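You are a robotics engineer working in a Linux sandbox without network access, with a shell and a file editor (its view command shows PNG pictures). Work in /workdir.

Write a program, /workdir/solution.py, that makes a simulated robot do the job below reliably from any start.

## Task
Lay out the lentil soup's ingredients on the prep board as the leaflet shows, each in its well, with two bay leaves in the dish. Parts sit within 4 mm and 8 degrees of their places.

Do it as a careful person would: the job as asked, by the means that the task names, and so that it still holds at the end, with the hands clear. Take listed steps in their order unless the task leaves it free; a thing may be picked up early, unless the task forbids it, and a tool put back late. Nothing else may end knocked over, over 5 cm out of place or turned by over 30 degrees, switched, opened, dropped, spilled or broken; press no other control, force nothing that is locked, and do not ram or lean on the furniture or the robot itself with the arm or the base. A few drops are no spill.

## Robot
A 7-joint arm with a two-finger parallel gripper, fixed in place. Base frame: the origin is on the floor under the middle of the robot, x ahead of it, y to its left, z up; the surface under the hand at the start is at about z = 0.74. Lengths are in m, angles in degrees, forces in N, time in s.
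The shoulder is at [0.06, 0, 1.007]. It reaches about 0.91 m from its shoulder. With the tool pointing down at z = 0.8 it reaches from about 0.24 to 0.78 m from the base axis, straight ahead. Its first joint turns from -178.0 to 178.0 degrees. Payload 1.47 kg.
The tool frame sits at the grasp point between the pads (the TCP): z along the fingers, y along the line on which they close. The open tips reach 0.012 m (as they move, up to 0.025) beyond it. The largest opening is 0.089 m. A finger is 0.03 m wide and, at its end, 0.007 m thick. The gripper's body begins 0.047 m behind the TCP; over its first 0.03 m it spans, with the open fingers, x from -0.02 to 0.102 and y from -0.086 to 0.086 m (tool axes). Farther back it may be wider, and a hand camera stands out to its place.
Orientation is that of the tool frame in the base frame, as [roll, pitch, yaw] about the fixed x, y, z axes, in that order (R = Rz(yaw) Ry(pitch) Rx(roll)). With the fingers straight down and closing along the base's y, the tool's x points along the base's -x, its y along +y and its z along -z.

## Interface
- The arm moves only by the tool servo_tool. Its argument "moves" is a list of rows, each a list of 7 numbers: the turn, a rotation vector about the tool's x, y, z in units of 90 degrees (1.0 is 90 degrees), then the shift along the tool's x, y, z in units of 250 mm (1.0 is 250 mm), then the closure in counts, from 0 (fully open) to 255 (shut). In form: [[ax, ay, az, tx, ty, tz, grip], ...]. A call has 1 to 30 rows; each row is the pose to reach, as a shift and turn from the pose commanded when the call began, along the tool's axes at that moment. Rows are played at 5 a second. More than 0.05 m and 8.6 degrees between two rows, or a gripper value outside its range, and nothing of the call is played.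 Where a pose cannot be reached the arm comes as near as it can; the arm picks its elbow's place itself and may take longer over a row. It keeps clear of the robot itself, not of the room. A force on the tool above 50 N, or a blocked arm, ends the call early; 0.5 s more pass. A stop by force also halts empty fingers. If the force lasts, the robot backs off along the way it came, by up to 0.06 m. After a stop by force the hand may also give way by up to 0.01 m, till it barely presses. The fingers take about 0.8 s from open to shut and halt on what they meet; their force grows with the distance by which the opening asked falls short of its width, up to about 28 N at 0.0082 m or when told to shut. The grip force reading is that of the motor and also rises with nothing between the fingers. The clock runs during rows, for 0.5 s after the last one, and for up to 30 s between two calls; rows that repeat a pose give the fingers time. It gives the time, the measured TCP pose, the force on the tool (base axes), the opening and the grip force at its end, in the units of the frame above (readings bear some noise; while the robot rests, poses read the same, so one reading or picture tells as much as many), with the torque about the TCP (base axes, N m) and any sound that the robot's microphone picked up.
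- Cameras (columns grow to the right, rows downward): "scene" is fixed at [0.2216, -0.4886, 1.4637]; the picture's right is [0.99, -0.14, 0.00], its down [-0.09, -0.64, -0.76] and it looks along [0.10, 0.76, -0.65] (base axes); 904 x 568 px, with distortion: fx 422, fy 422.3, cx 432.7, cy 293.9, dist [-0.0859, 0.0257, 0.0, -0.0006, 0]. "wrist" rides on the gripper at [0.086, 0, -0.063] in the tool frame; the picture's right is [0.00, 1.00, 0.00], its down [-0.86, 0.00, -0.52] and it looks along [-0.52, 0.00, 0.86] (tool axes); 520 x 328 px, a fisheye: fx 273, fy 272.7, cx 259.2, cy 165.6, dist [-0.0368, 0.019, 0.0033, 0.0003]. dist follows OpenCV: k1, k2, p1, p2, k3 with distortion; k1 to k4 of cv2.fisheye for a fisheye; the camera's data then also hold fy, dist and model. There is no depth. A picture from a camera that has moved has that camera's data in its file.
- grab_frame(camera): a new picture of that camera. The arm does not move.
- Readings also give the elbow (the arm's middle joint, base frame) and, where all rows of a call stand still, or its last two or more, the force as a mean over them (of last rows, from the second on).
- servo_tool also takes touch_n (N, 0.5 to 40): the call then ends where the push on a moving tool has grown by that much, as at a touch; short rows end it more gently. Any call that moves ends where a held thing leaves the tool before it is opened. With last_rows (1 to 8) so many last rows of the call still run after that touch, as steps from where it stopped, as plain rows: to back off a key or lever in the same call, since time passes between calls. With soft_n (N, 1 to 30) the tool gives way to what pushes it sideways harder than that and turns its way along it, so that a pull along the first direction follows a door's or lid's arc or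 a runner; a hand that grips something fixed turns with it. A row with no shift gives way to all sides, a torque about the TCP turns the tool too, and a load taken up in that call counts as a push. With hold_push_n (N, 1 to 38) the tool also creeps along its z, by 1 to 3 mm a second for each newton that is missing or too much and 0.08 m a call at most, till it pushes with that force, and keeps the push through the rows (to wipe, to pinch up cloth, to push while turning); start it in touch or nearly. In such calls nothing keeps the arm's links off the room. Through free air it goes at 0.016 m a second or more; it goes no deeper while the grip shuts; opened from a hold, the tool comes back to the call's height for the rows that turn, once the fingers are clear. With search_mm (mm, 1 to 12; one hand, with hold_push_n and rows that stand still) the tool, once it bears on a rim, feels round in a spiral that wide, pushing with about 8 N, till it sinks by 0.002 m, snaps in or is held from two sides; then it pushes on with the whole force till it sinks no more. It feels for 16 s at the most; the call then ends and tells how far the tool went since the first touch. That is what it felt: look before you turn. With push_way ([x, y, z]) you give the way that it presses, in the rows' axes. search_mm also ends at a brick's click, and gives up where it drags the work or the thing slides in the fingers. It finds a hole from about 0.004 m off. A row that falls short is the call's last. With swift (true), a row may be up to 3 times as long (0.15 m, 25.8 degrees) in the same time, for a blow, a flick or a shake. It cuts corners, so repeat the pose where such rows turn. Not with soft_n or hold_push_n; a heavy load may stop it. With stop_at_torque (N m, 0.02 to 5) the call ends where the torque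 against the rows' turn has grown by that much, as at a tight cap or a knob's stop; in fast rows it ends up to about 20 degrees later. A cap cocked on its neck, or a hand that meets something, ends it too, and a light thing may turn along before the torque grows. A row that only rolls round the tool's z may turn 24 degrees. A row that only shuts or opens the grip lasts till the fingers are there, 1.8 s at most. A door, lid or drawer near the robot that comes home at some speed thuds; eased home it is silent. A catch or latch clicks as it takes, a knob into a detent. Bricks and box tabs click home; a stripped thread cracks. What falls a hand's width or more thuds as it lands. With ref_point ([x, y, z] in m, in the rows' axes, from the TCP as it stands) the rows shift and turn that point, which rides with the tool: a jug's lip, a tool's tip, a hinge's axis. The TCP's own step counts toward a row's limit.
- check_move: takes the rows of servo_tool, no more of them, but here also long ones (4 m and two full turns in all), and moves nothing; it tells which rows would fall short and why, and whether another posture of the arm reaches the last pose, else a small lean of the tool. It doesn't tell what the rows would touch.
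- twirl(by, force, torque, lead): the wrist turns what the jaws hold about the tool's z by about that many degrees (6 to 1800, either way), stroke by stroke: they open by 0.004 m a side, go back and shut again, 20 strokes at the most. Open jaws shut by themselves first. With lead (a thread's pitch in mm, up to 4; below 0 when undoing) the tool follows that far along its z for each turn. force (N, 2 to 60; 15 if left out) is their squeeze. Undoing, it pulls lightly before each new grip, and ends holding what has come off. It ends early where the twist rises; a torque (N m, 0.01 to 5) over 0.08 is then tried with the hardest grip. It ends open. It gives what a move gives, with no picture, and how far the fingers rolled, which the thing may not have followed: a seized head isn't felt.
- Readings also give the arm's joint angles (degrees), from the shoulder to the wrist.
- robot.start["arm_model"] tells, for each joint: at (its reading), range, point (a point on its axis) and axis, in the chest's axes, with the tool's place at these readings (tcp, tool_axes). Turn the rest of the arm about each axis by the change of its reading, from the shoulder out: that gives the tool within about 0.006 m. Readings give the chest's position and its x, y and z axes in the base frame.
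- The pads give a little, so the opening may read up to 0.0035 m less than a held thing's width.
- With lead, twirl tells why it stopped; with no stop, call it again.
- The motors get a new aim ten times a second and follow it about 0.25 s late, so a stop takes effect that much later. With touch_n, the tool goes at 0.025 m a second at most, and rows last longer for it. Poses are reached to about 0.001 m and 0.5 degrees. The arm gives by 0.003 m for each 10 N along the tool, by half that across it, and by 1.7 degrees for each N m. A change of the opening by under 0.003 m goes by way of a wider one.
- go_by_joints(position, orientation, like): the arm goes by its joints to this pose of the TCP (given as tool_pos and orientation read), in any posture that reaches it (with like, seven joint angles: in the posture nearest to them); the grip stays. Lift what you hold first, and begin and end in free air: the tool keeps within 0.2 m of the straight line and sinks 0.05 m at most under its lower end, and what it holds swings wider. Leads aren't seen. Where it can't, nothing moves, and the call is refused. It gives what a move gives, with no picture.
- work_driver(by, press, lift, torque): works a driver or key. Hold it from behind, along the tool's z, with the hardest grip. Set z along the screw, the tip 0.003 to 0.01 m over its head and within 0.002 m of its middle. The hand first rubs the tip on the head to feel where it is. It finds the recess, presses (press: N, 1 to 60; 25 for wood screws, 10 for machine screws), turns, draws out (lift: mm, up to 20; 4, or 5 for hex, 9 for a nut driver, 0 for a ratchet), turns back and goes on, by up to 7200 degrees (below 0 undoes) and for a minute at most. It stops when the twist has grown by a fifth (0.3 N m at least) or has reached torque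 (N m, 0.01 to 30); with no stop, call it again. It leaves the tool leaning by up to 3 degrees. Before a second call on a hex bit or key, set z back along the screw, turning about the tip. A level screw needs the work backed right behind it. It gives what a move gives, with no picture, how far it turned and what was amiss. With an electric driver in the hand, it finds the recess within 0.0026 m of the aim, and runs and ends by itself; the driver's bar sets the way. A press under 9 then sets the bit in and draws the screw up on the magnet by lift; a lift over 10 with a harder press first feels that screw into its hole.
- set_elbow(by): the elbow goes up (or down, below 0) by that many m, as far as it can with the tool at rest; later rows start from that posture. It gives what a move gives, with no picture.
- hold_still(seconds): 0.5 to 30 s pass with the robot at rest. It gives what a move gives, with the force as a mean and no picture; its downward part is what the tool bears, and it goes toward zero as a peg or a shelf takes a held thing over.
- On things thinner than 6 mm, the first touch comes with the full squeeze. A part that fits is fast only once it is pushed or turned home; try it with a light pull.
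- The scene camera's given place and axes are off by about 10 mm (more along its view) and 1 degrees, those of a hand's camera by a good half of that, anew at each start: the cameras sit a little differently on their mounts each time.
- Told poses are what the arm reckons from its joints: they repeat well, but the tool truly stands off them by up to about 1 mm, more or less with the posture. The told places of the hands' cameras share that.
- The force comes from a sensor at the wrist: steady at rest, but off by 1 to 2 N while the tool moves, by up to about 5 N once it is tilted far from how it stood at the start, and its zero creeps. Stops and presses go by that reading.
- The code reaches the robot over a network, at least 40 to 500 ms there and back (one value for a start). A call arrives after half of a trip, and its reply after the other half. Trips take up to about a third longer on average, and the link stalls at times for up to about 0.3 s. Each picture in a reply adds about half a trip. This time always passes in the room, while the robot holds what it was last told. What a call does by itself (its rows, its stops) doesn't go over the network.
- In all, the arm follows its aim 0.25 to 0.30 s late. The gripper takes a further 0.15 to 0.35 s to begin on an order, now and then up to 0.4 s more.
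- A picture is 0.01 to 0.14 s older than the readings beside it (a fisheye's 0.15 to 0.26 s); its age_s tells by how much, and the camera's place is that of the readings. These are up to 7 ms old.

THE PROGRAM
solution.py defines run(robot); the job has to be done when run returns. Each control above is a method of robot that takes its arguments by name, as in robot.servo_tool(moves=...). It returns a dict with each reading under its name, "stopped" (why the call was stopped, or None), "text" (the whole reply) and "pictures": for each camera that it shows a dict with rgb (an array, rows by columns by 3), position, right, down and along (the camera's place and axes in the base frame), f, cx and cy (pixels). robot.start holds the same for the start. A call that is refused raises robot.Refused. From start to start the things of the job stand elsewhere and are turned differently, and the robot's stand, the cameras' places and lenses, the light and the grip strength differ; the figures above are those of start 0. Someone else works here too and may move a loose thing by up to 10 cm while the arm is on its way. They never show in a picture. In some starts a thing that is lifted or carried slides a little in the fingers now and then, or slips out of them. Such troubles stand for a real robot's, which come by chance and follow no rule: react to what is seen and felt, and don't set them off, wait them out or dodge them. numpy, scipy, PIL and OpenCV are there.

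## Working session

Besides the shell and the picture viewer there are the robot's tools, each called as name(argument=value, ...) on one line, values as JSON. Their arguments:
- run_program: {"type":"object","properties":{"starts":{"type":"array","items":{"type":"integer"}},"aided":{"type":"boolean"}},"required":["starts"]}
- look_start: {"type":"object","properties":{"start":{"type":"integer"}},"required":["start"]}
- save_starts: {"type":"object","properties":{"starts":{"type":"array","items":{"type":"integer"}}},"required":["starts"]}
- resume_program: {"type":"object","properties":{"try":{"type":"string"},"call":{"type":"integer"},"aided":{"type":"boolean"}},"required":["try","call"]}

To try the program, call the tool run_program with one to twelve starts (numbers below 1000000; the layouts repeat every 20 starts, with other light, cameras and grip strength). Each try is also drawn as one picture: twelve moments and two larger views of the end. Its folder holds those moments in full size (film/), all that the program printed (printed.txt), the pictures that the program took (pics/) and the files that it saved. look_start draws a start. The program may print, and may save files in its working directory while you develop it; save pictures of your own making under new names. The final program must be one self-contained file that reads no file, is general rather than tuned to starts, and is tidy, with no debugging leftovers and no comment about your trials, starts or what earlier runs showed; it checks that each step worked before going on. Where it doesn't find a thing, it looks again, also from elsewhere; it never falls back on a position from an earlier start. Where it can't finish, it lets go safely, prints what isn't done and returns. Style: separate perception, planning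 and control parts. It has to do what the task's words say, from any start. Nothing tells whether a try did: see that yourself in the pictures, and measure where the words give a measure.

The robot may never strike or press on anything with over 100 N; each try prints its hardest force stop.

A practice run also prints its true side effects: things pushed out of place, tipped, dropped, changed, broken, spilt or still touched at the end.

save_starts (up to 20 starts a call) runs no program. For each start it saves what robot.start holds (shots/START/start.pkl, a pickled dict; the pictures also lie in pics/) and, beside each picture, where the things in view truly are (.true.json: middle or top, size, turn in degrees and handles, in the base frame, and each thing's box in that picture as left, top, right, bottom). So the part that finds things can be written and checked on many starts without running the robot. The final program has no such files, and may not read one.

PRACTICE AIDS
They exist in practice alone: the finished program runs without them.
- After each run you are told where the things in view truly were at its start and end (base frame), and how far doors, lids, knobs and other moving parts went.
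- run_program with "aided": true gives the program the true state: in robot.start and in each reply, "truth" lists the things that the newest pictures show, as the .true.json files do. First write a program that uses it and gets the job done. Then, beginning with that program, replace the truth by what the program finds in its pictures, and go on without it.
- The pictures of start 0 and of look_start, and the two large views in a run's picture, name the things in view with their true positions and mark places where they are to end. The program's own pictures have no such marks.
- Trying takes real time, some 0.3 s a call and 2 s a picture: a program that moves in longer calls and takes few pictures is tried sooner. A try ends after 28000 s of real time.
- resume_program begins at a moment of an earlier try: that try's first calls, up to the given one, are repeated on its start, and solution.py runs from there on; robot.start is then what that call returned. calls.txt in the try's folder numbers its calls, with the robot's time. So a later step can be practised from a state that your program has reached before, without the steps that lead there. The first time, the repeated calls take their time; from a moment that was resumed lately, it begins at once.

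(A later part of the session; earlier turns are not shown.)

```bash
cd /workdir/dev; cat p3_moves.py; cat p1_shapes.py
```

```text
# How a kind of thing is held (mm): the point to pinch; the lines along which the fingers may close and the
# leans that they may have about them; its width there; the opening that squeezes it enough; how much wider
# they open to let go; how far beyond that point the fingertips reach, at most and at least; and how far they
# keep over the ground.
Hold = collections.namedtuple("Hold", "point lines leans width squeeze room cover least_cover ground_gap")
ALL_ROUND, ANY_LEAN, SOME_LEAN = ring(36)[:18], range(-56, 57, 8), range(-24, 25, 6)
TIN_HOLD = Hold((0, 0, 5), ALL_ROUND, ANY_LEAN, 40, 0, 10, 9.5, -1, 1.8)
HOLDS = {
    "jar": Hold((0, 0, 17), ALL_ROUND, ANY_LEAN, 56, 0, 10, 15, 6, 2),
    "coriander": TIN_HOLD,
    "cumin": TIN_HOLD,
    "oregano": TIN_HOLD,
    "tomato": Hold((0, 0, -1), ALL_ROUND, ANY_LEAN, 52, 47.2, 12, 10, 3, 1),
    "onion": Hold((0, 0, 1), ALL_ROUND, ANY_LEAN, 50, 46.2, 10, 10, 3, 1),
    "potato": Hold((0, 0, 0), [EY], ANY_LEAN, 43, 38.5, 10, 10, 2, 1),
    "squash": Hold((0, 0, 0), [EY], SOME_LEAN, 38, 35.2, 10, 9, 5, -1),
    "sausage": Hold((0, 2.5, 0), [EY], SOME_LEAN, 28, 25.2, 2, 4, 1, 0.3),
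    "dish": Hold((0, 0, 1.5), ring(36), [0], 6, 0, 10, 0, -2, 0.5),
    "leaf": Hold((12, 0, 0), [EZ], range(-16, 17, 8), 2, 0, 6, 0, -1, 1)}
FLAT_LEAF_HOLD = Hold((0, 0, 0), [EY], [0], 20.5, 18, 4, -5, -6, 0)  # from there the fingertips feel their way down
DISH_WALL = (0.0405, 18.0)  # where the dish is pinched: the wall's radius, and the fingers' slant
LEANING_ROOM = 0.010  # how much wider the fingers come down round a leaf that leans in its slot
# A leaf from the rack is let go aslant with its stalk down, so that it falls flat on its place; one that was
# picked up flat is let go at the least of these heights at which the fingers are clear of the dish.
LEAF_RELEASE = pose([-0.0252, 0.0006, 0], turn(EY * -45)) @ pose([0.030, 0, 0])
FLAT_LEAF_HEIGHTS = np.array([0.005, 0.009, 0.013, 0.017, 0.023])

# What a move may come down to, from the best to the last resort: how much wider than the thing the fingers
# come down, how far they keep from other things, and whether odd holds and stopovers will do.
Terms = collections.namedtuple("Terms", "room margin makeshift")
TERMS = (Terms(0.020, 0.004, False), Terms(0.008, 0.004, False), Terms(0.020, 0.004, True),
         Terms(0.008, 0.004, True), Terms(0.006, 0.002, True))

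# One move of a thing: the opening and the tool's pose at the pick, the thing's pose in the tool's frame, and its
# target on the board.
Move = collections.namedtuple("Move", "hold opening pick grip target")


def hold_along(thing, lines):
    """The hold of a ball-like thing along other lines than its usual ones."""
    hold, width = HOLDS[thing.kind], np.ptp(thing.shape.spots @ lines[0]) / MM
    return hold._replace(point=(0, 0, 0), lines=lines, width=width, squeeze=width - hold.width + hold.squeeze)


def holds_of(thing, makeshift):
    """How a thing can be held as it lies now; a potato that has rolled is pinched along the axis of that roll."""
    if thing.kind == "leaf" and not thing.in_rack:
        return [FLAT_LEAF_HOLD]
    holds = [HOLDS[thing.kind]]
    if thing.kind == "potato" and thing.tilt > 15:
        holds = [hold_along(thing, [heading(bearing(thing.place[2, :3]) + side) for side in (90, 80, 100)])]
    if makeshift and thing.shape.dots:
        holds += [hold_along(thing, [line]) for line in ring(24)[:12] @ thing.place[:3, :3] if abs(line[2]) < 0.8]
    return holds


def grasps(thing, hold, place):
    """The tool's poses, in the thing's frame, at which it can be pinched."""
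    tools, down = [], -place[2, :3]
    for across in hold.lines:
        point, along = np.array(hold.point) * MM, unit(down - (down @ across) * across)
        if thing.kind == "dish":
            slant = turn(np.cross(EZ, across) * DISH_WALL[1])
            point, along, across = point + across * DISH_WALL[0], slant @ -EZ, slant @ across
        for lean, y in itertools.product(hold.leans, (across, -across)):
            z = turn(across * lean) @ along
            tcp = point + z * (hold.cover * MM - tip_reach(hold.width * MM))
            tools.append(pose(tcp, np.c_[np.cross(y, z), y, z]))
    return np.array(tools)


def drawn_back(tools, distances):
    """The tool's poses, moved back along the fingers."""
    tools = tools.copy()
    tools[:, :3, 3] -= tools[:, :3, 2] * np.reshape(distances, (-1, 1))
    return tools


def way_out(tool):
    """The most upward direction in which the fingers can slide off what is between them."""
    return unit(EZ - tool[2, 1] * tool[:3, 1])


def viewing_pose(point, distance, spin, lean, stretch=0):
    """The tool's pose at which the camera looks at a point; the stretch leans the fingers away from the base."""
    rotation = hand_rotation(0, stretch, bearing(point)) @ FINGERS_DOWN @ hand_rotation(spin, lean, spin)
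    return pose(point - rotation @ (CAMERA_PLACE + distance * turn(EY * -CAMERA_SLANT) @ EZ), rotation)


class Planner:
    """Chooses grasps, viewpoints and routes."""

    def __init__(self, scene, reach):
        self.scene, self.reach = scene, reach

    @staticmethod
    def crowding(terrain, tools, opening, least):
        """A cost that grows as the hand comes near to things, and is infinite within the least margin of any."""
        points = carried(tools, hand_points(opening))
        cost = np.where(terrain.headroom(points).min(1) < -1.5 * MM, np.inf, 0)
        for margin, price in ((least, np.inf), (0.008, 2.0), (0.014, 0.7)):
            cost += np.where(terrain.headroom(points, margin, False).min(1) < 0.7 * margin, price, 0)
        return cost

    @staticmethod
    def targets(thing):
        """Where a thing may be let go, in the board's frame, each with a price; dear ones need a second move."""
        if thing.in_rack:
            return [(thing.goal @ LEAF_RELEASE, 0)]
        if thing.kind == "leaf":
            return [(shifted(thing.goal, EZ * height), height / MM) for height in FLAT_LEAF_HEIGHTS]
        return [(thing.goal @ pose(yaw=yaw), abs(yaw) / 40 if thing.is_round else (yaw != 0) * (8 + abs(yaw) / 10))
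                for yaw in (range(-180, 180, 10) if WELLS[thing.name][4] else [0])]

    def stopovers(self, thing):
        """Targets from which a second move is easier: on the free slate, or a ball-like thing's well at any tilt."""
        here, spots, tilts = inverse(self.scene.board) @ thing.place, [], [0, thing.tilt]
        points = level_grid(-EZ * BOARD_THICKNESS, np.subtract(SLATE_HALF, 0.07), 0.02).reshape(-1, 3)
        terrain, raised = self.scene.terrain(thing), apply(self.scene.board, points + EZ * MM)
        free = [terrain.headroom(raised, margin) > 0 for margin in (0.05, 0.07, 0.09)]
        distances = np.linalg.norm(points - here[:3, 3], axis=1)
        prices = np.where(free[0], 80 - 5 * np.sum(free, 0) + distances / 0.05, np.inf)
        while np.isfinite(prices.min()) and len(spots) < 3:
            spots.append((points[prices.argmin()], prices.min()))
            prices[np.linalg.norm(points - spots[-1][0], axis=1) < 0.1] = np.inf
        if thing.shape.dots:
            spots.append((np.r_[thing.goal[:2, 3], -WELL_DEPTH], 30))
            tilts += [tilt for tilt in (20, 40, 70, 90) if tilt < thing.tilt - 15]
        targets = []
        for (spot, price), tilt in itertools.product(spots, tilts):
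            righted = turn(unit(np.cross(here[:3, 2], EZ)) * (thing.tilt - tilt)) @ here[:3, :3]
            middle = spot - EZ * np.min(thing.shape.spots @ righted[2])
            if thing.tilt - tilt > 10 or np.linalg.norm(middle - here[:3, 3]) > 0.02:
                targets += [(pose(middle, rotation), price + tilt / 3 + abs(bearing(rotation[:, 0])) / 60)
                            for rotation in turn(np.outer(range(0, 360, 15), EZ)) @ righted]
        return targets

    def move(self, thing, tool):
        """The best move of a thing toward its goal, with the hand now at this pose; None if there is none."""
        terrain = self.scene.terrain(thing)
        for terms in TERMS:
            targets = self.targets(thing) + (self.stopovers(thing) if terms.makeshift and thing.kind != "leaf" else [])
            best = None, np.inf
            for hold in holds_of(thing, terms.makeshift):
                best = self.better_move(best, thing, hold, targets, terms, terrain, tool)
            if best[0]:
                return best[0]
        return None

    def better_move(self, best, thing, hold, targets, terms, terrain, tool):
        """The best move with this hold, and its cost, if that beats the given ones; else those."""
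        place = min(self.scene.slots(), key=lambda slot: gap(slot, thing.place)[0]) if thing.in_rack else thing.place
        (targets, prices), width = map(np.array, zip(*targets)), hold.width * MM
        opening = round(min(width + terms.room + LEANING_ROOM * thing.in_rack, FULL_OPENING), 4)
        release = round(width + min(hold.room * MM, terms.room), 4)
        tools, give = grasps(thing, hold, place), (hold.cover - hold.least_cover) * MM
        picks, drops = place @ tools, self.scene.board @ targets[:, None] @ tools
        crowded = np.minimum(*(self.crowding(terrain, drawn_back(picks, back), opening, terms.margin)
                               for back in (0, give)))
        near = np.linalg.norm(tool[:3, 3] - thing.middle) < 0.12
        bounds = (self.reach.strain(picks) + self.reach.strain(picks + np.outer([0, 0, 0.05, 0], [0, 0, 0, 1]))
                  + near * np.linalg.norm(picks[:, :3, :3] - tool[:3, :3], axis=(1, 2)) * 4
                  + np.where(np.isinf(crowded), np.inf, 0) + self.reach.strain(drops) + prices[:, None])
        tips = np.array([(x, side * (width / 2 + y), tip_reach(width))
                         for x in (-0.015, 0.015) for side in (-1, 1) for y in (0, 0.007)])
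        for batch in np.array_split(np.argsort(bounds, axis=None), bounds.size // 120 + 1):
            target, grasp = np.unravel_index(batch, bounds.shape)
            if bounds[target[0], grasp[0]] >= best[1]:
                break
            ends = picks[grasp], drops[target, grasp]
            back = np.max([(hold.ground_gap * MM - terrain.clear_of_ground(carried(end, tips)).min(1))
                           / np.maximum(-end[:, 2, 2], 0.1) for end in ends], axis=0, initial=0)
            pick, drop = (drawn_back(end, back) for end in ends)
            cost = (bounds[target, grasp] + np.where(back > give, np.inf, back / 0.003)
                    + self.crowding(terrain, pick, opening, terms.margin)
                    + self.crowding(terrain, drop, release, terms.margin))
            index = cost.argmin()
            if cost[index] < best[1]:
                grip = inverse(pick[index]) @ place
                best = Move(hold, opening, pick[index], grip, targets[target[index]]), cost[index]
        return best

    def roomy_place(self, leaf):
        """A pose near a flat leaf, on the same level, at which the fingers have room round it; None if none is."""
        terrain, shifts = self.scene.terrain(leaf), level_grid(np.zeros(3), (0.06, 0.06), 0.01).reshape(-1, 3)
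        places = np.array([shifted(leaf.place, shift) for shift in shifts])
        track = np.linspace(apply(leaf.place, leaf.shape.corners), carried(places, leaf.shape.corners), 6)
        cost = np.linalg.norm(shifts, axis=1) / 0.02 + np.min([
            self.reach.strain(places @ tool) + self.crowding(terrain, places @ tool, 0.045, 0.006)
            for tool in grasps(leaf, FLAT_LEAF_HOLD, leaf.place)], axis=0)
        cost[np.abs(terrain.headroom(track)).max((0, 2)) > 0.007] = np.inf
        return places[cost.argmin()] if np.isfinite(cost.min()) else None

    def leaf_targets(self, board):
        """Where the leaves in the dish are to be slid; beside the other, a leaf has no room to turn end for end."""
        targets = {leaf: board @ leaf.goal for leaf in self.scene.leaves if self.scene.in_dish(leaf)}
        return {leaf: target @ pose(yaw=180 * (len(targets) > 1 and gap(leaf.place, target)[1] > 120))
                for leaf, target in targets.items()}

    def overlap(self, leaf, target):
        """How much of the other leaf lies where this one is to go."""
        return sum(covers(leaf.shape, target, apply(other.place, other.shape.spots)).mean()
                   for other in self.scene.leaves if other is not leaf and self.scene.in_dish(other))

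    def stroke(self, leaf, target):
        """The tool's poses at the ends of a stroke that slides a leaf to a target under the shut fingertips."""
        ends, spot = (leaf.place, target), np.zeros(3)
        if self.scene.in_dish(leaf):
            spot[0] = np.clip(apply(inverse(leaf.place), self.scene.dish.middle)[0], -0.012, 0.012)
        strokes = [np.array([pose([*apply(end, spot)[:2], leaf.middle[2] + tip_reach(0)],
                                  hand_rotation(bearing(end[:3, 0]) + spin)) for end in ends]) for spin in (0, 180)]
        return min(strokes, key=lambda tools: self.reach.strain(tools).sum() + np.ptp(wrist_roll(tools)) / 30)

    def hover(self, thing, move):
        """The pose from which the hand looks at a thing before it goes down to it."""
        top = apply(thing.place, thing.shape.corners)[:, 2].max()
        out = way_out(move.pick)
        return shifted(move.pick, out * max(0.05, (top + 0.04 - move.pick[2, 3]) / out[2]))

    def viewpoint(self, point, distance, tool, spins=range(0, 360, 15), leans=(0,), away_from=(), without=None):
        """A pose from which the camera sees a point, from another side than the given directions."""
        terrain = self.scene.terrain(without)
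        ways = np.array(list(itertools.product((distance, distance + 0.04), spins, leans, (0, 15, 30))))
        tools = np.array([viewing_pose(point, *way) for way in ways])
        eyes = carried(tools, CAMERA_PLACE[None])[:, 0]
        cost = (self.reach.strain(tools) + np.abs(wrist_roll(tools) - wrist_roll(tool)) / 150 + ways[:, 3] / 8
                + np.linalg.norm(eyes - point, axis=1) / 0.04 + 3 * terrain.hidden(point + 0.01 * EZ, eyes)
                + sum(np.maximum(45 - angle_between(eyes - point, other), 0) / 8 for other in away_from)
                + np.where(self.scene.terrain().headroom(carried(tools, hand_points(FULL_OPENING)), 0.02).min(1) < 0.02,
                           np.inf, 0))
        return tools[cost.argmin()] if np.isfinite(cost.min()) else None

    def route(self, start, end, opening, load=None):
        """Tool poses from start to end.  An empty hand goes over all things; a load is kept low, and led round them."""
        line = np.concatenate([start[None], path_steps(start, end, 0.015, 7)])
        span, shares = end[:3, 3] - start[:3, 3], np.linspace(0, np.pi, len(line))
        points, bends, margin, floor = hand_points(opening), [(0, 0)], 0.014, -np.inf
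        if load:
            points = np.vstack([points, apply(load.grip, load.thing.shape.spots[:200])])
            bends = itertools.product(np.linspace(-0.24, 0.24, 7), (0, -0.08, 0.08))
            margin = 0.012
        elif np.hypot(*span[:2]) > 0.03:
            floor = self.scene.board[2, 3] + 0.11
        terrain, routes = self.scene.terrain(load and load.thing), []
        for bulge, wiggle in bends:
            tools = line.copy()
            tools[:, :3, 3] += np.outer(bulge * np.sin(shares) + wiggle * np.sin(2 * shares), np.cross(EZ, span))
            along = np.r_[0, np.cumsum(np.linalg.norm(np.diff(tools[:, :2, 3], axis=0), axis=1))]
            headroom = terrain.headroom(carried(tools, points), margin).min(1)
            needed = np.maximum(tools[:, 2, 3] + margin - headroom, floor)
            slack = np.maximum(np.abs(along - along[:, None]) - 0.015, 0)
            tools[:, 2, 3] = np.maximum(tools[:, 2, 3], np.max(needed - 0.8 * slack, axis=1))
            stray = box_distance(apply(terrain.into, tools[:, :3, 3]), np.subtract(SLATE_HALF, 0.05))
            cost = (np.mean(tools[:, 2, 3] - line[:, 2, 3]) + 0.01) * (along[-1] + 0.05)
            routes.append((cost + max(stray.max() - max(stray[0], stray[-1], 0), 0)
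                           + np.any(self.reach.spare(tools) < 0.004), tools))
        return [*min(routes, key=lambda route: route[0])[1], end]


# Small marks on a skin: their places and size, and the mix of red, green and blue in which they stand out.
Dots = collections.namedtuple("Dots", "points size mix")
# Streaks that run toward a pole: rings of points that cross them, and how much browner the skin is round those rings.
Streaks = collections.namedtuple("Streaks", "points shades")
SKIN_SPOTS = 600
ANY = "any"


class Shape:
    """A thing's skin: a grid of points in mm whose rows are closed loops, with a paint for each point.

    Overlapping runs of rows make convex pieces.  A label is a disc on the top face, given by its radius, its height
    and the paint round it.
    """

    def __init__(self, grid, paints, run=None, label=None, dots=(), streaks=None):
        self.grid = grid = grid * MM
        run = run or len(grid)
        self.pieces = [grid[first:first + run].reshape(-1, 3) for first in range(0, len(grid) - run + 1, run // 2)]
        self.label = label and (lathe([label[:2]], 40)[0] * MM, label[2])
        self.dots, self.streaks = dots, streaks
        self.cloud = ndimage.zoom(np.concatenate([grid, grid[:, :1]], 1), (3, 4, 1), order=1).reshape(-1, 3)
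        self.low, self.high = grid.min((0, 1)), grid.max((0, 1))
        self.corners = grid.reshape(-1, 3)[np.unique(np.argmax(grid.reshape(-1, 3) @ directions(120).T, axis=0))]
        beside = np.roll(grid, -1, 1)
        middles = ((grid + beside)[1:] + (grid + beside)[:-1]).reshape(-1, 3) / 4
        facets = np.cross(beside[1:] - grid[:-1], beside[:-1] - grid[1:]).reshape(-1, 3) / 2
        areas = np.linalg.norm(facets, axis=1)
        chosen = np.random.default_rng(0).permutation(np.searchsorted(
            np.cumsum(areas), (np.arange(SKIN_SPOTS) + 0.5) * areas.sum() / SKIN_SPOTS))
        self.spots = middles[chosen]
        self.normals = unit(facets[chosen]) * np.sign(np.sum(facets * middles))
        self.spot_paints = np.broadcast_to(paints, grid.shape[:2])[1:].ravel()[chosen]
        self.paints = tuple(sorted(set(self.spot_paints) - {ANY}))


def directions(count):
    """Directions spread evenly over the sphere."""
    height, angle = np.linspace(-1, 1, count), np.arange(count) * np.pi * (3 - np.sqrt(5))
    return np.c_[np.sqrt(1 - height ** 2)[:, None] * np.c_[np.cos(angle), np.sin(angle)], height]


def lathe(profile, count=47):
    """The grid of a body turned about z, from rows of (radius, height)."""
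    profile = np.array(profile, float)
    return profile[:, None, :1] * ring(count) + profile[:, None, 1:] * EZ


def smooth(rows, count):
    """A smooth curve through the rows."""
    return CubicSpline(np.linspace(0, 1, len(rows)), rows)(np.linspace(0, 1, count))


def turned(*rows, label=None):
    """A body turned about z, from rows of (radius, height, the paint that leads up to them)."""
    profile, paints = [rows[0][:2]], [rows[0][2]]
    for before, row in zip(rows, rows[1:]):
        count = int(np.hypot(row[0] - before[0], row[1] - before[1]) / 4) + 1
        profile += list(np.linspace(before[:2], row[:2], count + 1)[1:])
        paints += [row[2]] * count
    return Shape(lathe(profile), np.array(paints)[:, None], label=label)


def tin(paint):
    return turned((0, -19, ANY), (19, -19, ANY), (19.8, -18, paint), (19.8, 18, paint), (18.7, 19, paint),
                  (15, 19, paint), (0, 19, ANY), label=(14.9, 19, paint))


def bulb(profile, paint, **marks):
    """A body turned about z, from a few rows of (radius, height), with a flat foot."""
    return Shape(lathe(np.maximum(smooth(profile, 31), (0, -21.5))), paint, **marks)


def tomato():
    """With its pale scar up and its green stem end down."""
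    return bulb([(0, -21), (12.5, -21.3), (23, -14), (25.9, -1), (21.6, 12), (11.5, 19.5), (0, 20.8)], "tomato",
                dots=[Dots(EZ[None] * 20.3 * MM, 2 * MM, (0, 1, -0.6)),
                      Dots(EZ[None] * -18 * MM, 3 * MM, (-0.5, 0.5, -0.3))])


def onion():
    """With its dark tuft up, and the tuft's longest prong as the leaflet draws it."""
    shades = (-3, -5, -1, -2, -3, -3, 0, 2, 0, 0, 7, 4, 1, -3, -2, -4, -2, 2, 6, 3, -3, 5, 7, -3, -4, -5, -5, -1, 5, -1,
              -4, 1, 8, 3, -4, -4, 1, -1, -3, -3, -1, -1, 0, 3, -1, 3, 8, 7, 5, 1, -5, -10, -6, 4, 3, 0, 3, 3, 3, 3, -3)
    shoulder = lathe(np.linspace((20, 16), (11, 21.6), 12), 180) * MM
    return bulb([(0, -21.5), (11.5, -20), (19.7, -11.5), (24.7, 0), (22.4, 12.7), (12.5, 21.2), (0, 22.5)], "onion",
                dots=[Dots(np.outer((22, 26, 30), EZ) * MM, 2.5 * MM, (-1, 0, 0))],
                streaks=Streaks(shoulder, smooth(shades, 181)[:-1]))


def potato():
    """A lumpy body whose radius is a polynomial of the direction."""
    angles = np.linspace(0, np.pi, 31)
    way = lathe(np.c_[np.sin(angles), -np.cos(angles)])
    powers = [p for p in itertools.product(range(5), repeat=3) if sum(p) in (3, 4)]
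    terms = (1.0, -3.0, -2.2, 2.4, -3.9, 4.3, 0.6, -0.7, 0.1, 2.9, -0.3, 1.6, -3.0, 0.3, 1.4, 0.0, -2.1, 4.8, 0.2,
             -4.7, 5.1, 0.1, -0.3, 0.2, 4.6)
    eyes = [(-16.4, -16.2, -0.2), (2.2, -20.1, 2.1), (-4.7, 20.2, 3.5), (-14.4, 14.4, 7.1), (-15.8, -12.2, 10.4),
            (6.9, 16.8, 10.6), (16.3, 9.2, 12.8), (10.3, -12.0, 15.8)]
    radius = 21 + sum(term * np.prod(way ** power, -1) for term, power in zip(terms, powers))
    return Shape(way * radius[..., None], "potato", dots=[Dots(np.array(eyes) * MM, 1.3 * MM, (-1, 0, 0))])


def sausage():
    """Bent, with the tied tip toward -x and the outer side toward +y."""
    stations = [(0, -58.5), (7.9, -57), (11.6, -53), *[(13.8, x) for x in range(-44, 52, 10)],
                (13.6, 57), (10.3, 60), (0, 61)]
    grid = lathe(stations, 23)[..., [2, 0, 1]]
    angle, radius = grid[..., 0] / 290, 290 + grid[..., 1]
    return Shape(np.dstack([radius * np.sin(angle), radius * np.cos(angle) - 287.3, grid[..., 2]]), "sausage", 4)


def squash():
    """A wedge of a hollow fruit along x, lying on one cut face, with the other toward -y."""
    steps, angles = np.linspace(0, np.pi, 25), np.radians(np.linspace(0, 78, 11))
    x, arc = -41.3 * np.cos(steps), np.c_[np.cos(angles), 0.97 * np.sin(angles)]
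    outer = (smooth([49.7, 46.6, 41.5, 40.3, 44.8], 25) * np.sin(steps))[:, None, None] * arc
    inner = 21 * np.sqrt(np.maximum(1 - (x / 26) ** 2, 0))[:, None, None] * arc[::-2]
    faces = [np.linspace(a[:, -1], b[:, 0], 5, axis=1)[:, 1:-1] for a, b in ((outer, inner), (inner, outer))]
    loops = np.concatenate([outer, faces[0], inner, faces[1]], 1) + (-20.7, -20)
    paints = ["rind"] * 10 + ["flesh"] * 4 + [ANY] * 5 + ["flesh"] * 4
    return Shape(np.dstack([np.broadcast_to(x[:, None], loops.shape[:2]), loops]), paints, 5)


def leaf():
    """Flat, with the stalk toward -x."""
    half = smooth([1.0, 7.0, 9.8, 10.3, 9.1, 5.6, 0.7], 25)[:, None]
    loops = np.broadcast_arrays(np.linspace(-30, 30, 25)[:, None], half * ring(16)[:, 0], 0.6 * ring(16)[:, 1])
    return Shape(np.dstack(loops), "leaf")


def rack():
    """The block with two slots that the leaves stand in."""
    corners = np.array([(-1, -1), (1, -1), (1, 1), (-1, 1), (-1, -1)]) * (39.8, 19.8)
    loop = np.vstack([np.linspace(a, b, 6, endpoint=False) for a, b in zip(corners, corners[1:])])
    rows = [(1, z) for z in np.linspace(-13, 13, 5)] + [(scale, 13) for scale in (0.75, 0.5, 0.25, 0)]
    return Shape(np.array([np.c_[loop * scale, np.full(len(loop), z)] for scale, z in [(0, -13)] + rows]), "wood")


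SHAPES = {
    "jar": turned((0, -43, ANY), (25, -43, ANY), (28, -40, "lentils"), (28, 24, "lentils"), (28, 31, ANY),
                  (27.8, 41.5, "gold"), (26.4, 42.8, "gold"), (22, 42.8, "gold"), (0, 42.8, "paper"),
                  label=(22, 42.8, "gold")),
    "coriander": tin("yellow"),
    "cumin": tin("blue"),
    "oregano": tin("green"),
    "paprika": tin("red"),
    "tomato": tomato(),
    "onion": onion(),
    "potato": potato(),
    "squash": squash(),
    "sausage": sausage(),
    "dish": turned((0, -14.5, ANY), (32, -14.5, ANY), (34, -10, "china"), (46.7, 12, "china"), (46.7, 13.6, "china"),
                   (44, 13.6, "china"), (33, -10.5, "china"), (0, -10.5, "china")),
    "leaf": leaf(),
    "rack": rack()}

# Paints as ranges of hue (degrees), saturation and lightness, with the slate as the neutral grey.
PAINTS = {
    "blue": ((-145, -80), (0.14, 2.0), (-3, 0.5)),
    "red": ((0, 10), (0.50, 1.25), (-3, 1)),
    "tomato": ((8, 36), (0.90, 2.0), (-3, 1)),
    "potato": ((10, 31), (0.60, 1.0), (-3, 1)),
    "sausage": ((19, 44), (0.62, 1.45), (-3, 1)),
    "onion": ((46, 63), (0.22, 0.55), (-0.8, 2)),
    "lentils": ((48, 66), (0.22, 0.65), (-1.0, 1)),
    "wood": ((45, 68), (0.40, 0.95), (-1.2, 1)),
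    "flesh": ((61, 70), (0.66, 1.2), (-1.0, 1)),
    "gold": ((66, 77), (0.52, 1.4), (-1.2, 2)),
    "yellow": ((71, 87), (0.70, 3.0), (-2, 2)),
    "leaf": ((69, 90), (0.17, 0.45), (-1.0, 1)),
    "rind": ((73, 118), (0.18, 0.70), (-3, -0.45)),
    "green": ((86, 138), (0.42, 1.3), (-3, 1)),
    "paper": ((45, 70), (0.07, 0.22), (-0.3, 2)),
    "china": ((-180, 180), (0.0, 0.10), (0.25, 2))}
```

```bash
cd /workdir/runs/030_start78; ls pics/*.png | sed -n 15,30p; python3 -c "
from PIL import Image
import glob
fs=[f for f in sorted(glob.glob('pics/*wrist.png')) if 60<=int(f[5:8])<=110]
print(fs)
W=Image.new('RGB',(520*3,328*((len(fs)+2)//3)))
for i,f in enumerate(fs): W.paste(Image.open(f),(520*(i%3),328*(i//3)))
W.save('/workdir/v/t78.png')
"
```

```text
pics/045_wrist.png
pics/048_wrist.png
pics/051_wrist.png
pics/065_wrist.png
pics/068_wrist.png
pics/070_wrist.png
pics/074_wrist.png
pics/087_wrist.png
pics/089_wrist.png
pics/092_wrist.png
pics/096_wrist.png
pics/104_wrist.png
pics/106_wrist.png
pics/109_wrist.png
pics/115_wrist.png
pics/123_wrist.png
['pics/065_wrist.png', 'pics/068_wrist.png', 'pics/070_wrist.png', 'pics/074_wrist.png', 'pics/087_wrist.png', 'pics/089_wrist.png', 'pics/092_wrist.png', 'pics/096_wrist.png', 'pics/104_wrist.png', 'pics/106_wrist.png', 'pics/109_wrist.png']
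```

View /workdir/v/t78.png

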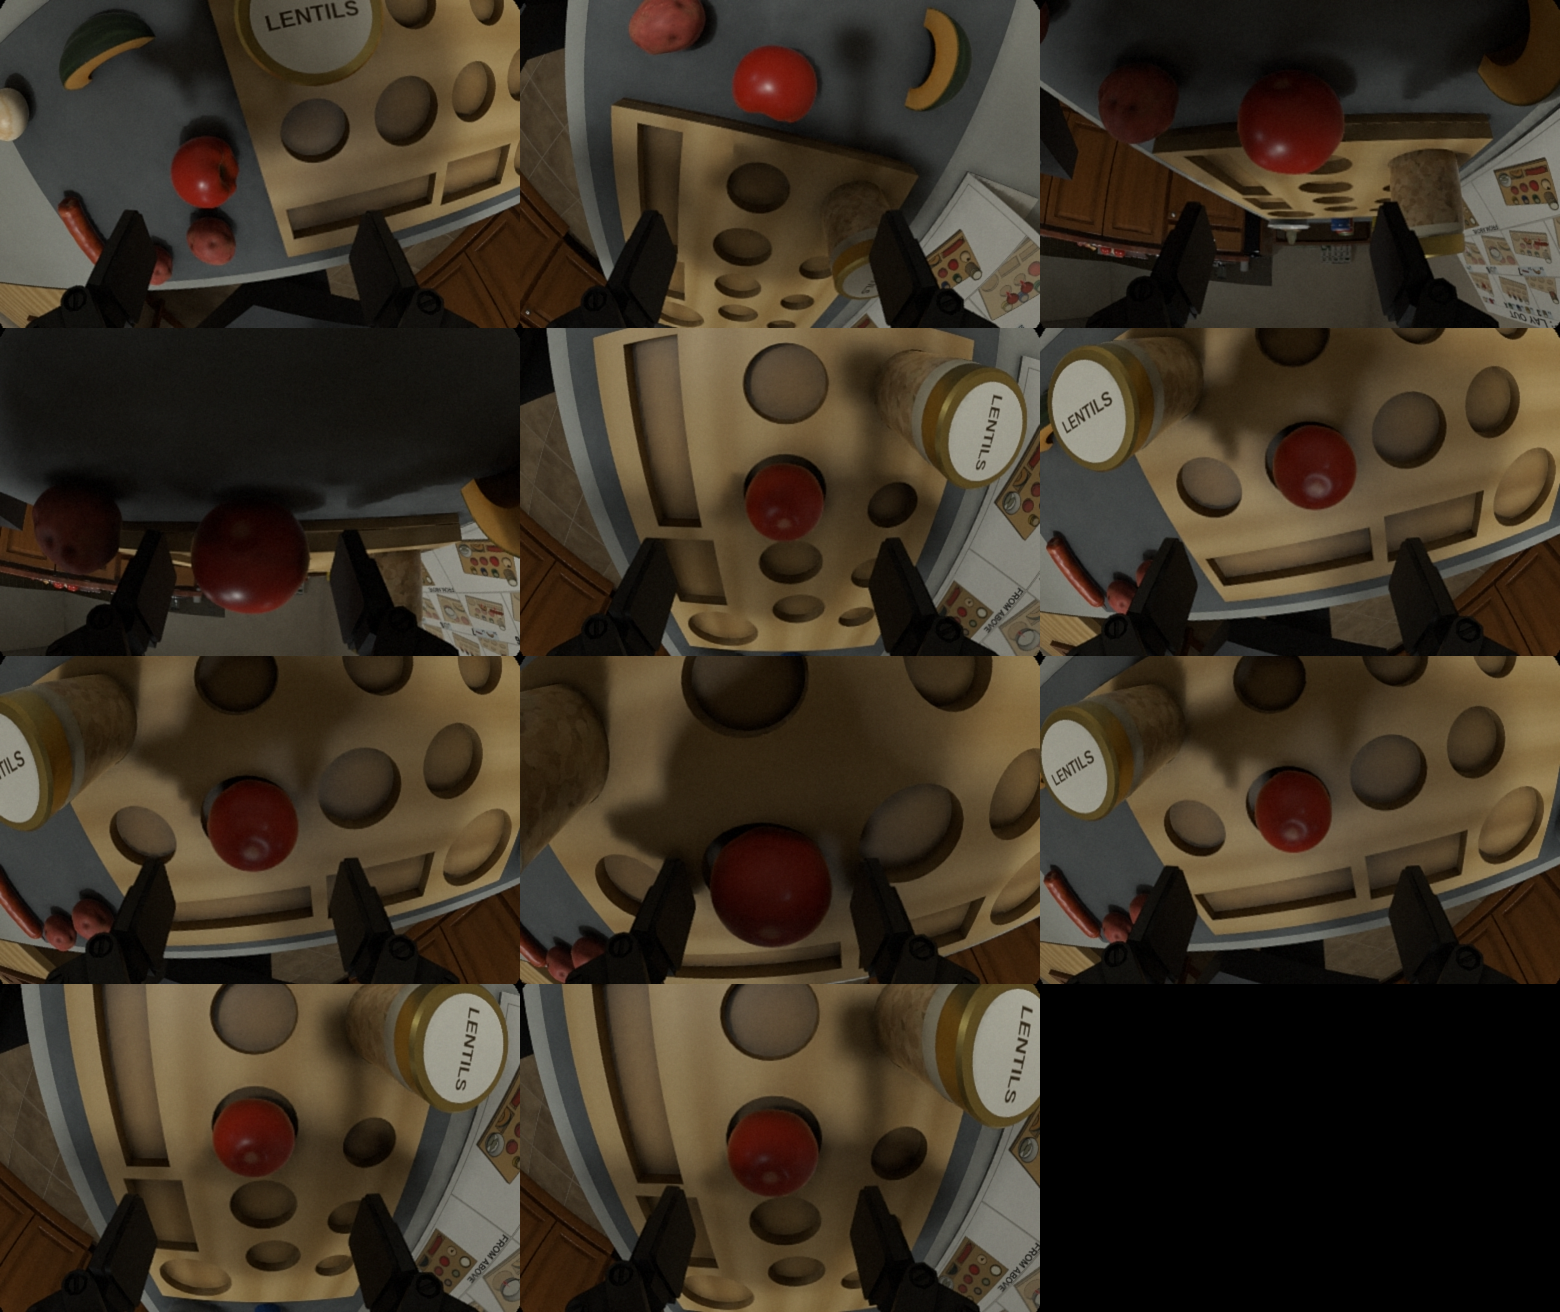

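```bash
cd /workdir; grep -n "tip" dev/dev_tail.py | head; cat > solution.py <<'EOF'
import numpy as np
def show(tag, r):
    t = [x for x in r.get("truth", []) if "tomato" in str(x.get("name"))] if isinstance(r.get("truth"), list) else r.get("truth")
    print(tag, r["tool_pos"], r["gripper_width"], r["grip_force"], r["wrist_force"], r["torque"], r["stopped"], r.get("sound"))
    return t
def run(robot):
    print(show("start", robot.start))
    for w in (60, 56, 52.8, 49.6):
        c = 255 * (1 - w / 88.8)
        r = robot.servo_tool(moves=[[0, 0, 0, 0, 0, 0, c]])
        show(w, r)
        print(r["text"][-300:])
    print(show("pic", robot.grab_frame(camera="wrist")))
    r = robot.servo_tool(moves=[[0, 0, 0, 0, 0, 0, 255 * (1 - 72 / 88.8)]])
    show("open", r)
    print(show("pic", robot.grab_frame(camera="wrist")))
EOF
```

```text
78:    drop = s.scene.board @ r.target @ inverse(r.grip); tip = apply(inverse(r.grip), EZ * tip_reach(r.hold.width * MM))
79:    log('    plan lean %.0f/%.0f roll %.0f/%.0f tip %.1f spare %.3f' % (angle_between(r.pick[:3, 2], -EZ), angle_between(drop[:3, 2], -EZ), wrist_roll(r.pick), wrist_roll(drop), (tip[2] - thing.shape.low[2]) * 1000, s.reach.spare(r.pick)), 'target', rel(s.scene.board @ r.target), 'open %.0f/%.0f' % (r.hold.width, r.opening * 1000))
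83:patch(Job, 'sits', lambda s, r, thing, views: log('    sits', r, np.round(np.multiply(s.scene.misfit(thing, s.scene.board), (1000, 1, 1)), 1)))
```

resume_program(try="030_start78", call=77, aided=true)

```text
start 78: the program crashed; ended at 217 s after 5 calls; force stops 0; side effects: prep tomato is still touched; picture: runs/031_start78/film.png
truly, at the start (base frame, m): prep board middle [0.528, 0.222, 0.762], turned -45.0 degrees; sausage link middle [0.199, 0.452, 0.766], turned 41.0 degrees; squash quarter middle [0.415, 0.491, 0.772], turned -37.0 degrees; baby potato middle [0.219, 0.374, 0.772], turned 25.0 degrees; baby potato middle [0.293, 0.334, 0.772], turned 60.0 degrees; pearl onion middle [0.323, 0.568, 0.778], turned -25.0 degrees; salad tomato middle [0.323, 0.434, 0.774], turned -45.0 degrees; lentil jar middle [0.786, 0.119, 0.795], turned -45.0 degrees; oregano tin middle [0.829, -0.036, 0.771], turned -45.0 degrees; cumin tin middle [0.712, 0.059, 0.771], turned -45.0 degrees; coriander tin middle [0.853, 0.059, 0.771], turned -45.0 degrees; herb dish middle [0.643, -0.034, 0.766], turned -45.0 degrees; fresh bay leaf middle [0.736, -0.15, 0.787], turned -50.0 degrees; slate board middle [0.528, 0.222, 0.759], turned -45.0 degrees
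truly, at the end (base frame, m): prep board middle [0.528, 0.222, 0.762], turned -45.0 degrees; sausage link middle [0.199, 0.452, 0.766], turned 41.0 degrees; squash quarter middle [0.415, 0.491, 0.772], turned -37.0 degrees; baby potato middle [0.219, 0.374, 0.772], turned 25.0 degrees; baby potato middle [0.293, 0.334, 0.772], turned 60.0 degrees; pearl onion middle [0.323, 0.568, 0.778], turned -25.0 degrees; salad tomato middle [0.487, 0.263, 0.782], turned -52.0 degrees; lentil jar middle [0.491, 0.375, 0.803], turned -45.0 degrees; oregano tin middle [0.829, -0.036, 0.771], turned -45.0 degrees; cumin tin middle [0.712, 0.059, 0.771], turned -45.0 degrees; coriander tin middle [0.853, 0.059, 0.771], turned -45.0 degrees; herb dish middle [0.643, -0.034, 0.766], turned -45.0 degrees; slate board middle [0.528, 0.222, 0.759], turned -45.0 degrees; recipe leaflet middle [0.76, 0.418, 0.873], turned -46.0 degrees; paprika tin middle [0.772, 0.013, 0.771], turned -45.0 degrees
start [0.4872, 0.263, 0.7951] 0.0725 0.0 [-0.1, -0.1, 0.2] [0.02, -0.01, 0.0] None None
[{'name': 'salad tomato', 'centre': [0.486, 0.263, 0.782], 'size': [0.052, 0.052, 0.043], 'yaw': -52.0, 'tilt': 0, 'foot_top_z': [0.76, 0.803]}]
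60 [0.4871, 0.263, 0.7951] 0.0605 0.1 [-0.2, 0.1, 0.1] [0.0, -0.03, 0.0] None None
03, 0.0]
gripper_width: 0.0605
grip_force: 0.1
joint angles: [32.4, 20.5, -0.8, 121.2, 0.4, 38.1, -2.3]
elbow: [0.1892, 0.0809, 1.2629]
joints allow a turn about the tool's z of: [220.0, -210.0]
chest position: [0.0001, -0.0001, 1.0069]
chest axes: [[1.0, 0.0, 0.0], [0.0, 1.0, 0.0], [0.0, 0.0, 1.0]]
56 [0.4871, 0.263, 0.7951] 0.0565 0.0 [0.0, -0.1, 0.2] [0.02, 0.0, 0.0] None None
.0, 0.0]
gripper_width: 0.0565
grip_force: 0.0
joint angles: [32.4, 20.5, -0.8, 121.2, 0.4, 38.1, -2.3]
elbow: [0.1892, 0.0809, 1.2629]
joints allow a turn about the tool's z of: [220.0, -210.0]
chest position: [0.0001, -0.0001, 1.0069]
chest axes: [[1.0, 0.0, 0.0], [0.0, 1.0, 0.0], [0.0, 0.0, 1.0]]
52.8 [0.4872, 0.263, 0.7951] 0.0525 0.1 [-0.1, 0.0, -0.1] [0.01, -0.02, 0.0] None None
02, 0.0]
gripper_width: 0.0525
grip_force: 0.1
joint angles: [32.4, 20.5, -0.8, 121.2, 0.4, 38.1, -2.3]
elbow: [0.1892, 0.0809, 1.2629]
joints allow a turn about the tool's z of: [220.0, -210.0]
chest position: [0.0001, -0.0001, 1.0069]
chest axes: [[1.0, 0.0, 0.0], [0.0, 1.0, 0.0], [0.0, 0.0, 1.0]]
49.6 [0.4872, 0.263, 0.7953] 0.0505 1.3 [-0.1, -0.1, 0.5] [0.02, -0.02, 0.0] None None
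02, 0.0]
gripper_width: 0.0505
grip_force: 1.3
joint angles: [32.5, 20.5, -0.8, 121.2, 0.4, 38.1, -2.2]
elbow: [0.1892, 0.0809, 1.2629]
joints allow a turn about the tool's z of: [220.0, -210.0]
chest position: [0.0001, -0.0001, 1.0069]
chest axes: [[1.0, 0.0, 0.0], [0.0, 1.0, 0.0], [0.0, 0.0, 1.0]]
Traceback (most recent call last):
  File "solution.py", line 13, in run
    print(show("pic", robot.grab_frame(camera="wrist")))
          ~~~~^^^^^^^^^^^^^^^^^^^^^^^^^^^^^^^^^^^^^^^^^
  File "solution.py", line 4, in show
    print(tag, r["tool_pos"], r["gripper_width"], r["grip_force"], r["wrist_force"], r["torque"], r["stopped"], r.get("sound"))
               ~^^^^^^^^^^^^
KeyError: 'tool_pos'
```

```bash
cd /workdir; cat > solution.py <<'EOF'
import numpy as np
def show(tag, r):
    print(tag, r["tool_pos"], r["gripper_width"], r["grip_force"], r["wrist_force"], r["torque"], r["stopped"], r["clock"])
def pic(robot):
    r = robot.grab_frame(camera="wrist")
    print([x for x in r.get("truth", []) if "tomato" in str(x.get("name"))])
def run(robot):
    show("start", robot.start)
    r = robot.servo_tool(moves=[[0, 0, 0, 0, 0, 0, 255 * (1 - 47.2 / 88.8)]])
    show("close", r)
    print(r["text"][:700])
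    show("hold", robot.hold_still(seconds=1))
    pic(robot)
    r = robot.servo_tool(moves=[[0, 0, 0, 0, 0, 0, 255 * (1 - 72 / 88.8)]])
    show("open", r)
    pic(robot)
EOF
```

```text
(no output)
```

resume_program(try="030_start78", call=77, aided=true)

```text
start 78: the program ran to its end; ended at 217 s after 5 calls; force stops 0; side effects: none; picture: runs/032_start78/film.png
truly, at the start (base frame, m): prep board middle [0.528, 0.222, 0.762], turned -45.0 degrees; sausage link middle [0.199, 0.452, 0.766], turned 41.0 degrees; squash quarter middle [0.415, 0.491, 0.772], turned -37.0 degrees; baby potato middle [0.219, 0.374, 0.772], turned 25.0 degrees; baby potato middle [0.293, 0.334, 0.772], turned 60.0 degrees; pearl onion middle [0.323, 0.568, 0.778], turned -25.0 degrees; salad tomato middle [0.323, 0.434, 0.774], turned -45.0 degrees; lentil jar middle [0.786, 0.119, 0.795], turned -45.0 degrees; oregano tin middle [0.829, -0.036, 0.771], turned -45.0 degrees; cumin tin middle [0.712, 0.059, 0.771], turned -45.0 degrees; coriander tin middle [0.853, 0.059, 0.771], turned -45.0 degrees; herb dish middle [0.643, -0.034, 0.766], turned -45.0 degrees; fresh bay leaf middle [0.736, -0.15, 0.787], turned -50.0 degrees; slate board middle [0.528, 0.222, 0.759], turned -45.0 degrees
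truly, at the end (base frame, m): prep board middle [0.528, 0.222, 0.762], turned -45.0 degrees; sausage link middle [0.199, 0.452, 0.766], turned 41.0 degrees; squash quarter middle [0.415, 0.491, 0.772], turned -37.0 degrees; baby potato middle [0.219, 0.374, 0.772], turned 25.0 degrees; baby potato middle [0.293, 0.334, 0.772], turned 60.0 degrees; pearl onion middle [0.323, 0.568, 0.778], turned -25.0 degrees; salad tomato middle [0.487, 0.263, 0.782], turned -52.0 degrees; lentil jar middle [0.491, 0.375, 0.803], turned -45.0 degrees; oregano tin middle [0.829, -0.036, 0.771], turned -45.0 degrees; cumin tin middle [0.712, 0.059, 0.771], turned -45.0 degrees; coriander tin middle [0.853, 0.059, 0.771], turned -45.0 degrees; herb dish middle [0.643, -0.034, 0.766], turned -45.0 degrees; slate board middle [0.528, 0.222, 0.759], turned -45.0 degrees; recipe leaflet middle [0.76, 0.418, 0.873], turned -46.0 degrees; paprika tin middle [0.772, 0.013, 0.771], turned -45.0 degrees
start [0.4871, 0.2629, 0.7951] 0.0725 0.0 [-0.1, -0.1, 0.2] [0.02, -0.01, 0.0] None 211.0
close [0.4869, 0.2632, 0.796] 0.0473 21.8 [-0.6, -0.7, 3.2] [0.03, 0.1, 0.01] None 212.9
clock: 212.9
tool_pos: [0.4869, 0.2632, 0.796]
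orientation: [-180.0, -0.1, 33.6]
wrist_force: [-0.6, -0.7, 3.2]
mean force: [-0.09, -0.09, 0.7]
torque: [0.03, 0.1, 0.01]
gripper_width: 0.0473
grip_force: 21.8
joint angles: [32.4, 20.5, -0.8, 121.2, 0.5, 38.2, -2.3]
elbow: [0.1889, 0.0809, 1.263]
joints allow a turn about the tool's z of: [220.0, -210.0]
chest position: [-0.0, -0.0001, 1.0069]
chest axes: [[1.0, 0.0, 0.0001], [0.0, 1.0, 0.0], [-0.0001, 0.0, 1.0]]
hold [0.487, 0.2629, 0.7949] 0.0475 1.5 [0.5, -0.5, 0.6] [0.02, 0.02, 0.0] None 214.6
[{'name': 'salad tomato', 'centre': [0.487, 0.263, 0.782], 'size': [0.052, 0.052, 0.043], 'yaw': -52.0, 'tilt': 0, 'foot_top_z': [0.76, 0.803]}]
open [0.4869, 0.263, 0.795] 0.0725 0.1 [0.2, -0.1, 0.1] [0.03, 0.03, -0.01] None 216.5
[{'name': 'salad tomato', 'centre': [0.487, 0.263, 0.782], 'size': [0.052, 0.052, 0.043], 'yaw': -52.0, 'tilt': 0, 'foot_top_z': [0.76, 0.803]}]
```

```bash
cd /workdir; cat > solution.py <<'EOF'
import numpy as np
def show(tag, r):
    print(tag, r["tool_pos"], r["gripper_width"], r["grip_force"], r["wrist_force"], r["torque"], r["stopped"], r["clock"])
def pic(robot):
    r = robot.grab_frame(camera="wrist")
    print([x for x in r.get("truth", []) if "tomato" in str(x.get("name"))])
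def run(robot):
    show("start", robot.start)
    o = 255 * (1 - 72 / 88.8); c = 255 * (1 - 47.2 / 88.8)
    for k in range(3):
        show("up", robot.servo_tool(moves=[[0, 0, 0, 0, 0, (-0.0025, 0.001, 0.001)[k] / 0.25, o]] * 3))
        r = robot.servo_tool(moves=[[0, 0, 0, 0, 0, 0, c]])
        show("close", r)
        show("hold", robot.hold_still(seconds=1))
        pic(robot)
        r = robot.servo_tool(moves=[[0, 0, 0, 0, 0, 0, o]])
        show("open", r)
EOF
```

```text
(no output)
```

resume_program(try="030_start78", call=77, aided=true)

```text
start 78: the program ran to its end; ended at 232 s after 15 calls; force stops 0; side effects: none; picture: runs/033_start78/film.png
truly, at the start (base frame, m): prep board middle [0.528, 0.222, 0.762], turned -45.0 degrees; sausage link middle [0.199, 0.452, 0.766], turned 41.0 degrees; squash quarter middle [0.415, 0.491, 0.772], turned -37.0 degrees; baby potato middle [0.219, 0.374, 0.772], turned 25.0 degrees; baby potato middle [0.293, 0.334, 0.772], turned 60.0 degrees; pearl onion middle [0.323, 0.568, 0.778], turned -25.0 degrees; salad tomato middle [0.323, 0.434, 0.774], turned -45.0 degrees; lentil jar middle [0.786, 0.119, 0.795], turned -45.0 degrees; oregano tin middle [0.829, -0.036, 0.771], turned -45.0 degrees; cumin tin middle [0.712, 0.059, 0.771], turned -45.0 degrees; coriander tin middle [0.853, 0.059, 0.771], turned -45.0 degrees; herb dish middle [0.643, -0.034, 0.766], turned -45.0 degrees; fresh bay leaf middle [0.736, -0.15, 0.787], turned -50.0 degrees; slate board middle [0.528, 0.222, 0.759], turned -45.0 degrees
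truly, at the end (base frame, m): prep board middle [0.528, 0.222, 0.762], turned -45.0 degrees; sausage link middle [0.199, 0.452, 0.766], turned 41.0 degrees; squash quarter middle [0.415, 0.491, 0.772], turned -37.0 degrees; baby potato middle [0.219, 0.374, 0.772], turned 25.0 degrees; baby potato middle [0.293, 0.334, 0.772], turned 60.0 degrees; pearl onion middle [0.323, 0.568, 0.778], turned -25.0 degrees; salad tomato middle [0.487, 0.263, 0.782], turned -52.0 degrees; lentil jar middle [0.491, 0.375, 0.803], turned -45.0 degrees; oregano tin middle [0.829, -0.036, 0.771], turned -45.0 degrees; cumin tin middle [0.712, 0.059, 0.771], turned -45.0 degrees; coriander tin middle [0.853, 0.059, 0.771], turned -45.0 degrees; herb dish middle [0.643, -0.034, 0.766], turned -45.0 degrees; slate board middle [0.528, 0.222, 0.759], turned -45.0 degrees; recipe leaflet middle [0.76, 0.418, 0.873], turned -46.0 degrees; paprika tin middle [0.772, 0.013, 0.771], turned -45.0 degrees
start [0.4871, 0.2629, 0.7951] 0.0725 0.0 [-0.1, -0.1, 0.2] [0.02, -0.01, 0.0] None 211.0
up [0.4869, 0.2631, 0.7974] 0.0725 0.0 [0.0, 0.0, -0.3] [0.02, 0.0, 0.0] None 212.5
close [0.4869, 0.2634, 0.7979] 0.0488 6.9 [0.0, -0.4, 0.6] [0.09, 0.01, 0.0] None 215.4
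hold [0.4869, 0.2634, 0.798] 0.0488 5.5 [0.0, -0.2, 0.2] [0.05, -0.01, 0.0] None 217.1
[{'name': 'salad tomato', 'centre': [0.487, 0.263, 0.782], 'size': [0.052, 0.052, 0.043], 'yaw': -52.0, 'tilt': 0, 'foot_top_z': [0.76, 0.803]}]
open [0.4869, 0.2634, 0.7979] 0.072 0.1 [0.1, -0.2, -0.1] [0.04, 0.02, -0.01] None 219.0
up [0.4869, 0.263, 0.797] 0.072 0.0 [0.1, 0.0, -0.3] [0.01, 0.01, 0.0] None 220.3
close [0.4869, 0.2631, 0.7974] 0.0493 4.3 [-0.6, -0.4, 2.1] [0.01, 0.01, 0.0] None 221.9
hold [0.487, 0.2631, 0.7974] 0.0493 4.4 [-0.3, -0.3, 2.6] [0.02, 0.01, -0.01] None 223.6
[{'name': 'salad tomato', 'centre': [0.487, 0.263, 0.781], 'size': [0.052, 0.052, 0.043], 'yaw': -52.0, 'tilt': 0, 'foot_top_z': [0.76, 0.803]}]
open [0.487, 0.2633, 0.7962] 0.0715 0.2 [0.6, -0.1, -0.2] [0.02, 0.08, -0.01] None 225.3
up [0.4868, 0.2633, 0.7954] 0.0715 0.0 [0.0, -0.3, -0.1] [0.06, 0.0, 0.0] None 226.6
close [0.4869, 0.2631, 0.7959] 0.0467 23.2 [-0.1, -0.5, 0.9] [0.02, -0.01, -0.01] None 228.2
hold [0.487, 0.2631, 0.7955] 0.0527 0.0 [0.3, -0.1, 0.4] [0.03, 0.05, -0.01] None 229.9
[{'name': 'salad tomato', 'centre': [0.487, 0.263, 0.782], 'size': [0.052, 0.052, 0.043], 'yaw': -52.0, 'tilt': 0, 'foot_top_z': [0.76, 0.803]}]
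open [0.487, 0.2631, 0.7955] 0.0725 0.1 [0.0, -0.1, 0.2] [0.03, -0.01, -0.01] None 231.5
```

```bash
cd /workdir/runs; for g in 47.2 46.2 38.5 35.2 25.2; do echo "== $g"; grep -H "grip $g ->" 0[12]*/log.txt 030*/log.txt | awk '{print $(NF-2), $(NF-1), $1}' | sort -k2 -n | awk '{a[NR]=$0} END{print NR; for(i=1;i<=NR;i++) if(i<=3||i>NR-8||i==int(NR/2)) print a[i]}'; done; grep -c "left the tool" 0[12]*/log.txt | grep -v ":0"
```

```text
== 47.2
91
47.5 0.0 019_start42/log.txt:
47.5 0.0 030_start78/log.txt:
46.8 0.1 013_start28/log.txt:1867.2
48.6 4.4 024_start54/log.txt:
49.2 5.9 026_start72/log.txt:
48.8 6.0 019_start50/log.txt:
48.8 6.0 030_start78/log.txt:
49.5 6.0 026_start70/log.txt:
49.0 6.6 016_start36/log.txt:
46.4 17.7 024_start54/log.txt:
46.7 22.4 030_start78/log.txt:
46.7 24.2 030_start78/log.txt:
== 46.2
92
46.0 0.0 030_start80/log.txt:
46.1 0.0 030_start77/log.txt:
46.3 0.0 030_start77/log.txt:
49.3 5.9 016_start38/log.txt:
49.1 8.0 026_start71/log.txt:
49.2 8.0 024_start61/log.txt:
49.2 8.1 019_start41/log.txt:1061.4
48.0 8.2 030_start83/log.txt:
49.6 8.2 030_start80/log.txt:
49.3 9.7 030_start78/log.txt:
49.2 10.3 013_start31/log.txt:
51.3 15.9 024_start61/log.txt:
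== 38.5
140
38.0 0.0 024_start60/log.txt:
38.7 0.0 026_start71/log.txt:
38.9 0.0 024_start56/log.txt:
42.8 10.9 011_start2/log.txt:
42.8 15.5 024_start61/log.txt:
42.8 15.6 016_start36/log.txt:
42.8 15.6 019_start50/log.txt:
42.8 15.7 016_start36/log.txt:
42.9 15.7 013_start26/log.txt:
42.8 15.8 016_start37/log.txt:
42.8 15.9 013_start31/log.txt:
42.8 16.1 013_start31/log.txt:
== 35.2
76
34.7 0.0 015_start1/log.txt:
35.2 0.0 014_start9/log.txt:
35.2 0.0 024_start54/log.txt:
37.4 5.9 019_start47/log.txt:
37.7 7.4 016_start36/log.txt:
38.3 7.5 019_start40/log.txt:
37.9 7.7 016_start33/log.txt:
38.0 7.9 019_start43/log.txt:
37.5 8.0 024_start61/log.txt:
37.6 8.4 011_start7/log.txt:
38.1 8.4 024_start54/log.txt:
38.0 10.9 013_start31/log.txt:
== 25.2
286
25.1 0.0 024_start58/log.txt:
24.9 0.1 024_start56/log.txt:
25.1 0.1 024_start58/log.txt:
27.7 5.1 015_start5/log.txt:
27.4 7.1 014_start6/log.txt:
27.3 7.3 013_start26/log.txt:
27.2 7.6 016_start37/log.txt:
27.2 7.6 019_start50/log.txt:
26.6 7.7 014_start6/log.txt:
27.2 7.9 014_start7/log.txt:
27.2 8.8 013_start31/log.txt:
27.2 9.3 016_start36/log.txt:
010_start106/log.txt:3
010_start113/log.txt:2
010_start119/log.txt:2
011_start7/log.txt:2
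012_start4/log.txt:2
013_start29/log.txt:2
016_start29/log.txt:4
017_start0/log.txt:15
017_start1/log.txt:7
017_start10/log.txt:4
017_start11/log.txt:16
017_start2/log.txt:15
017_start4/log.txt:12
017_start5/log.txt:18
017_start7/log.txt:7
017_start8/log.txt:8
017_start9/log.txt:1
019_start40/log.txt:2
024_start54/log.txt:2
024_start56/log.txt:8
024_start58/log.txt:2
024_start59/log.txt:2
027_start73/log.txt:8
028_start75/log.txt:5
028_start76/log.txt:7
```

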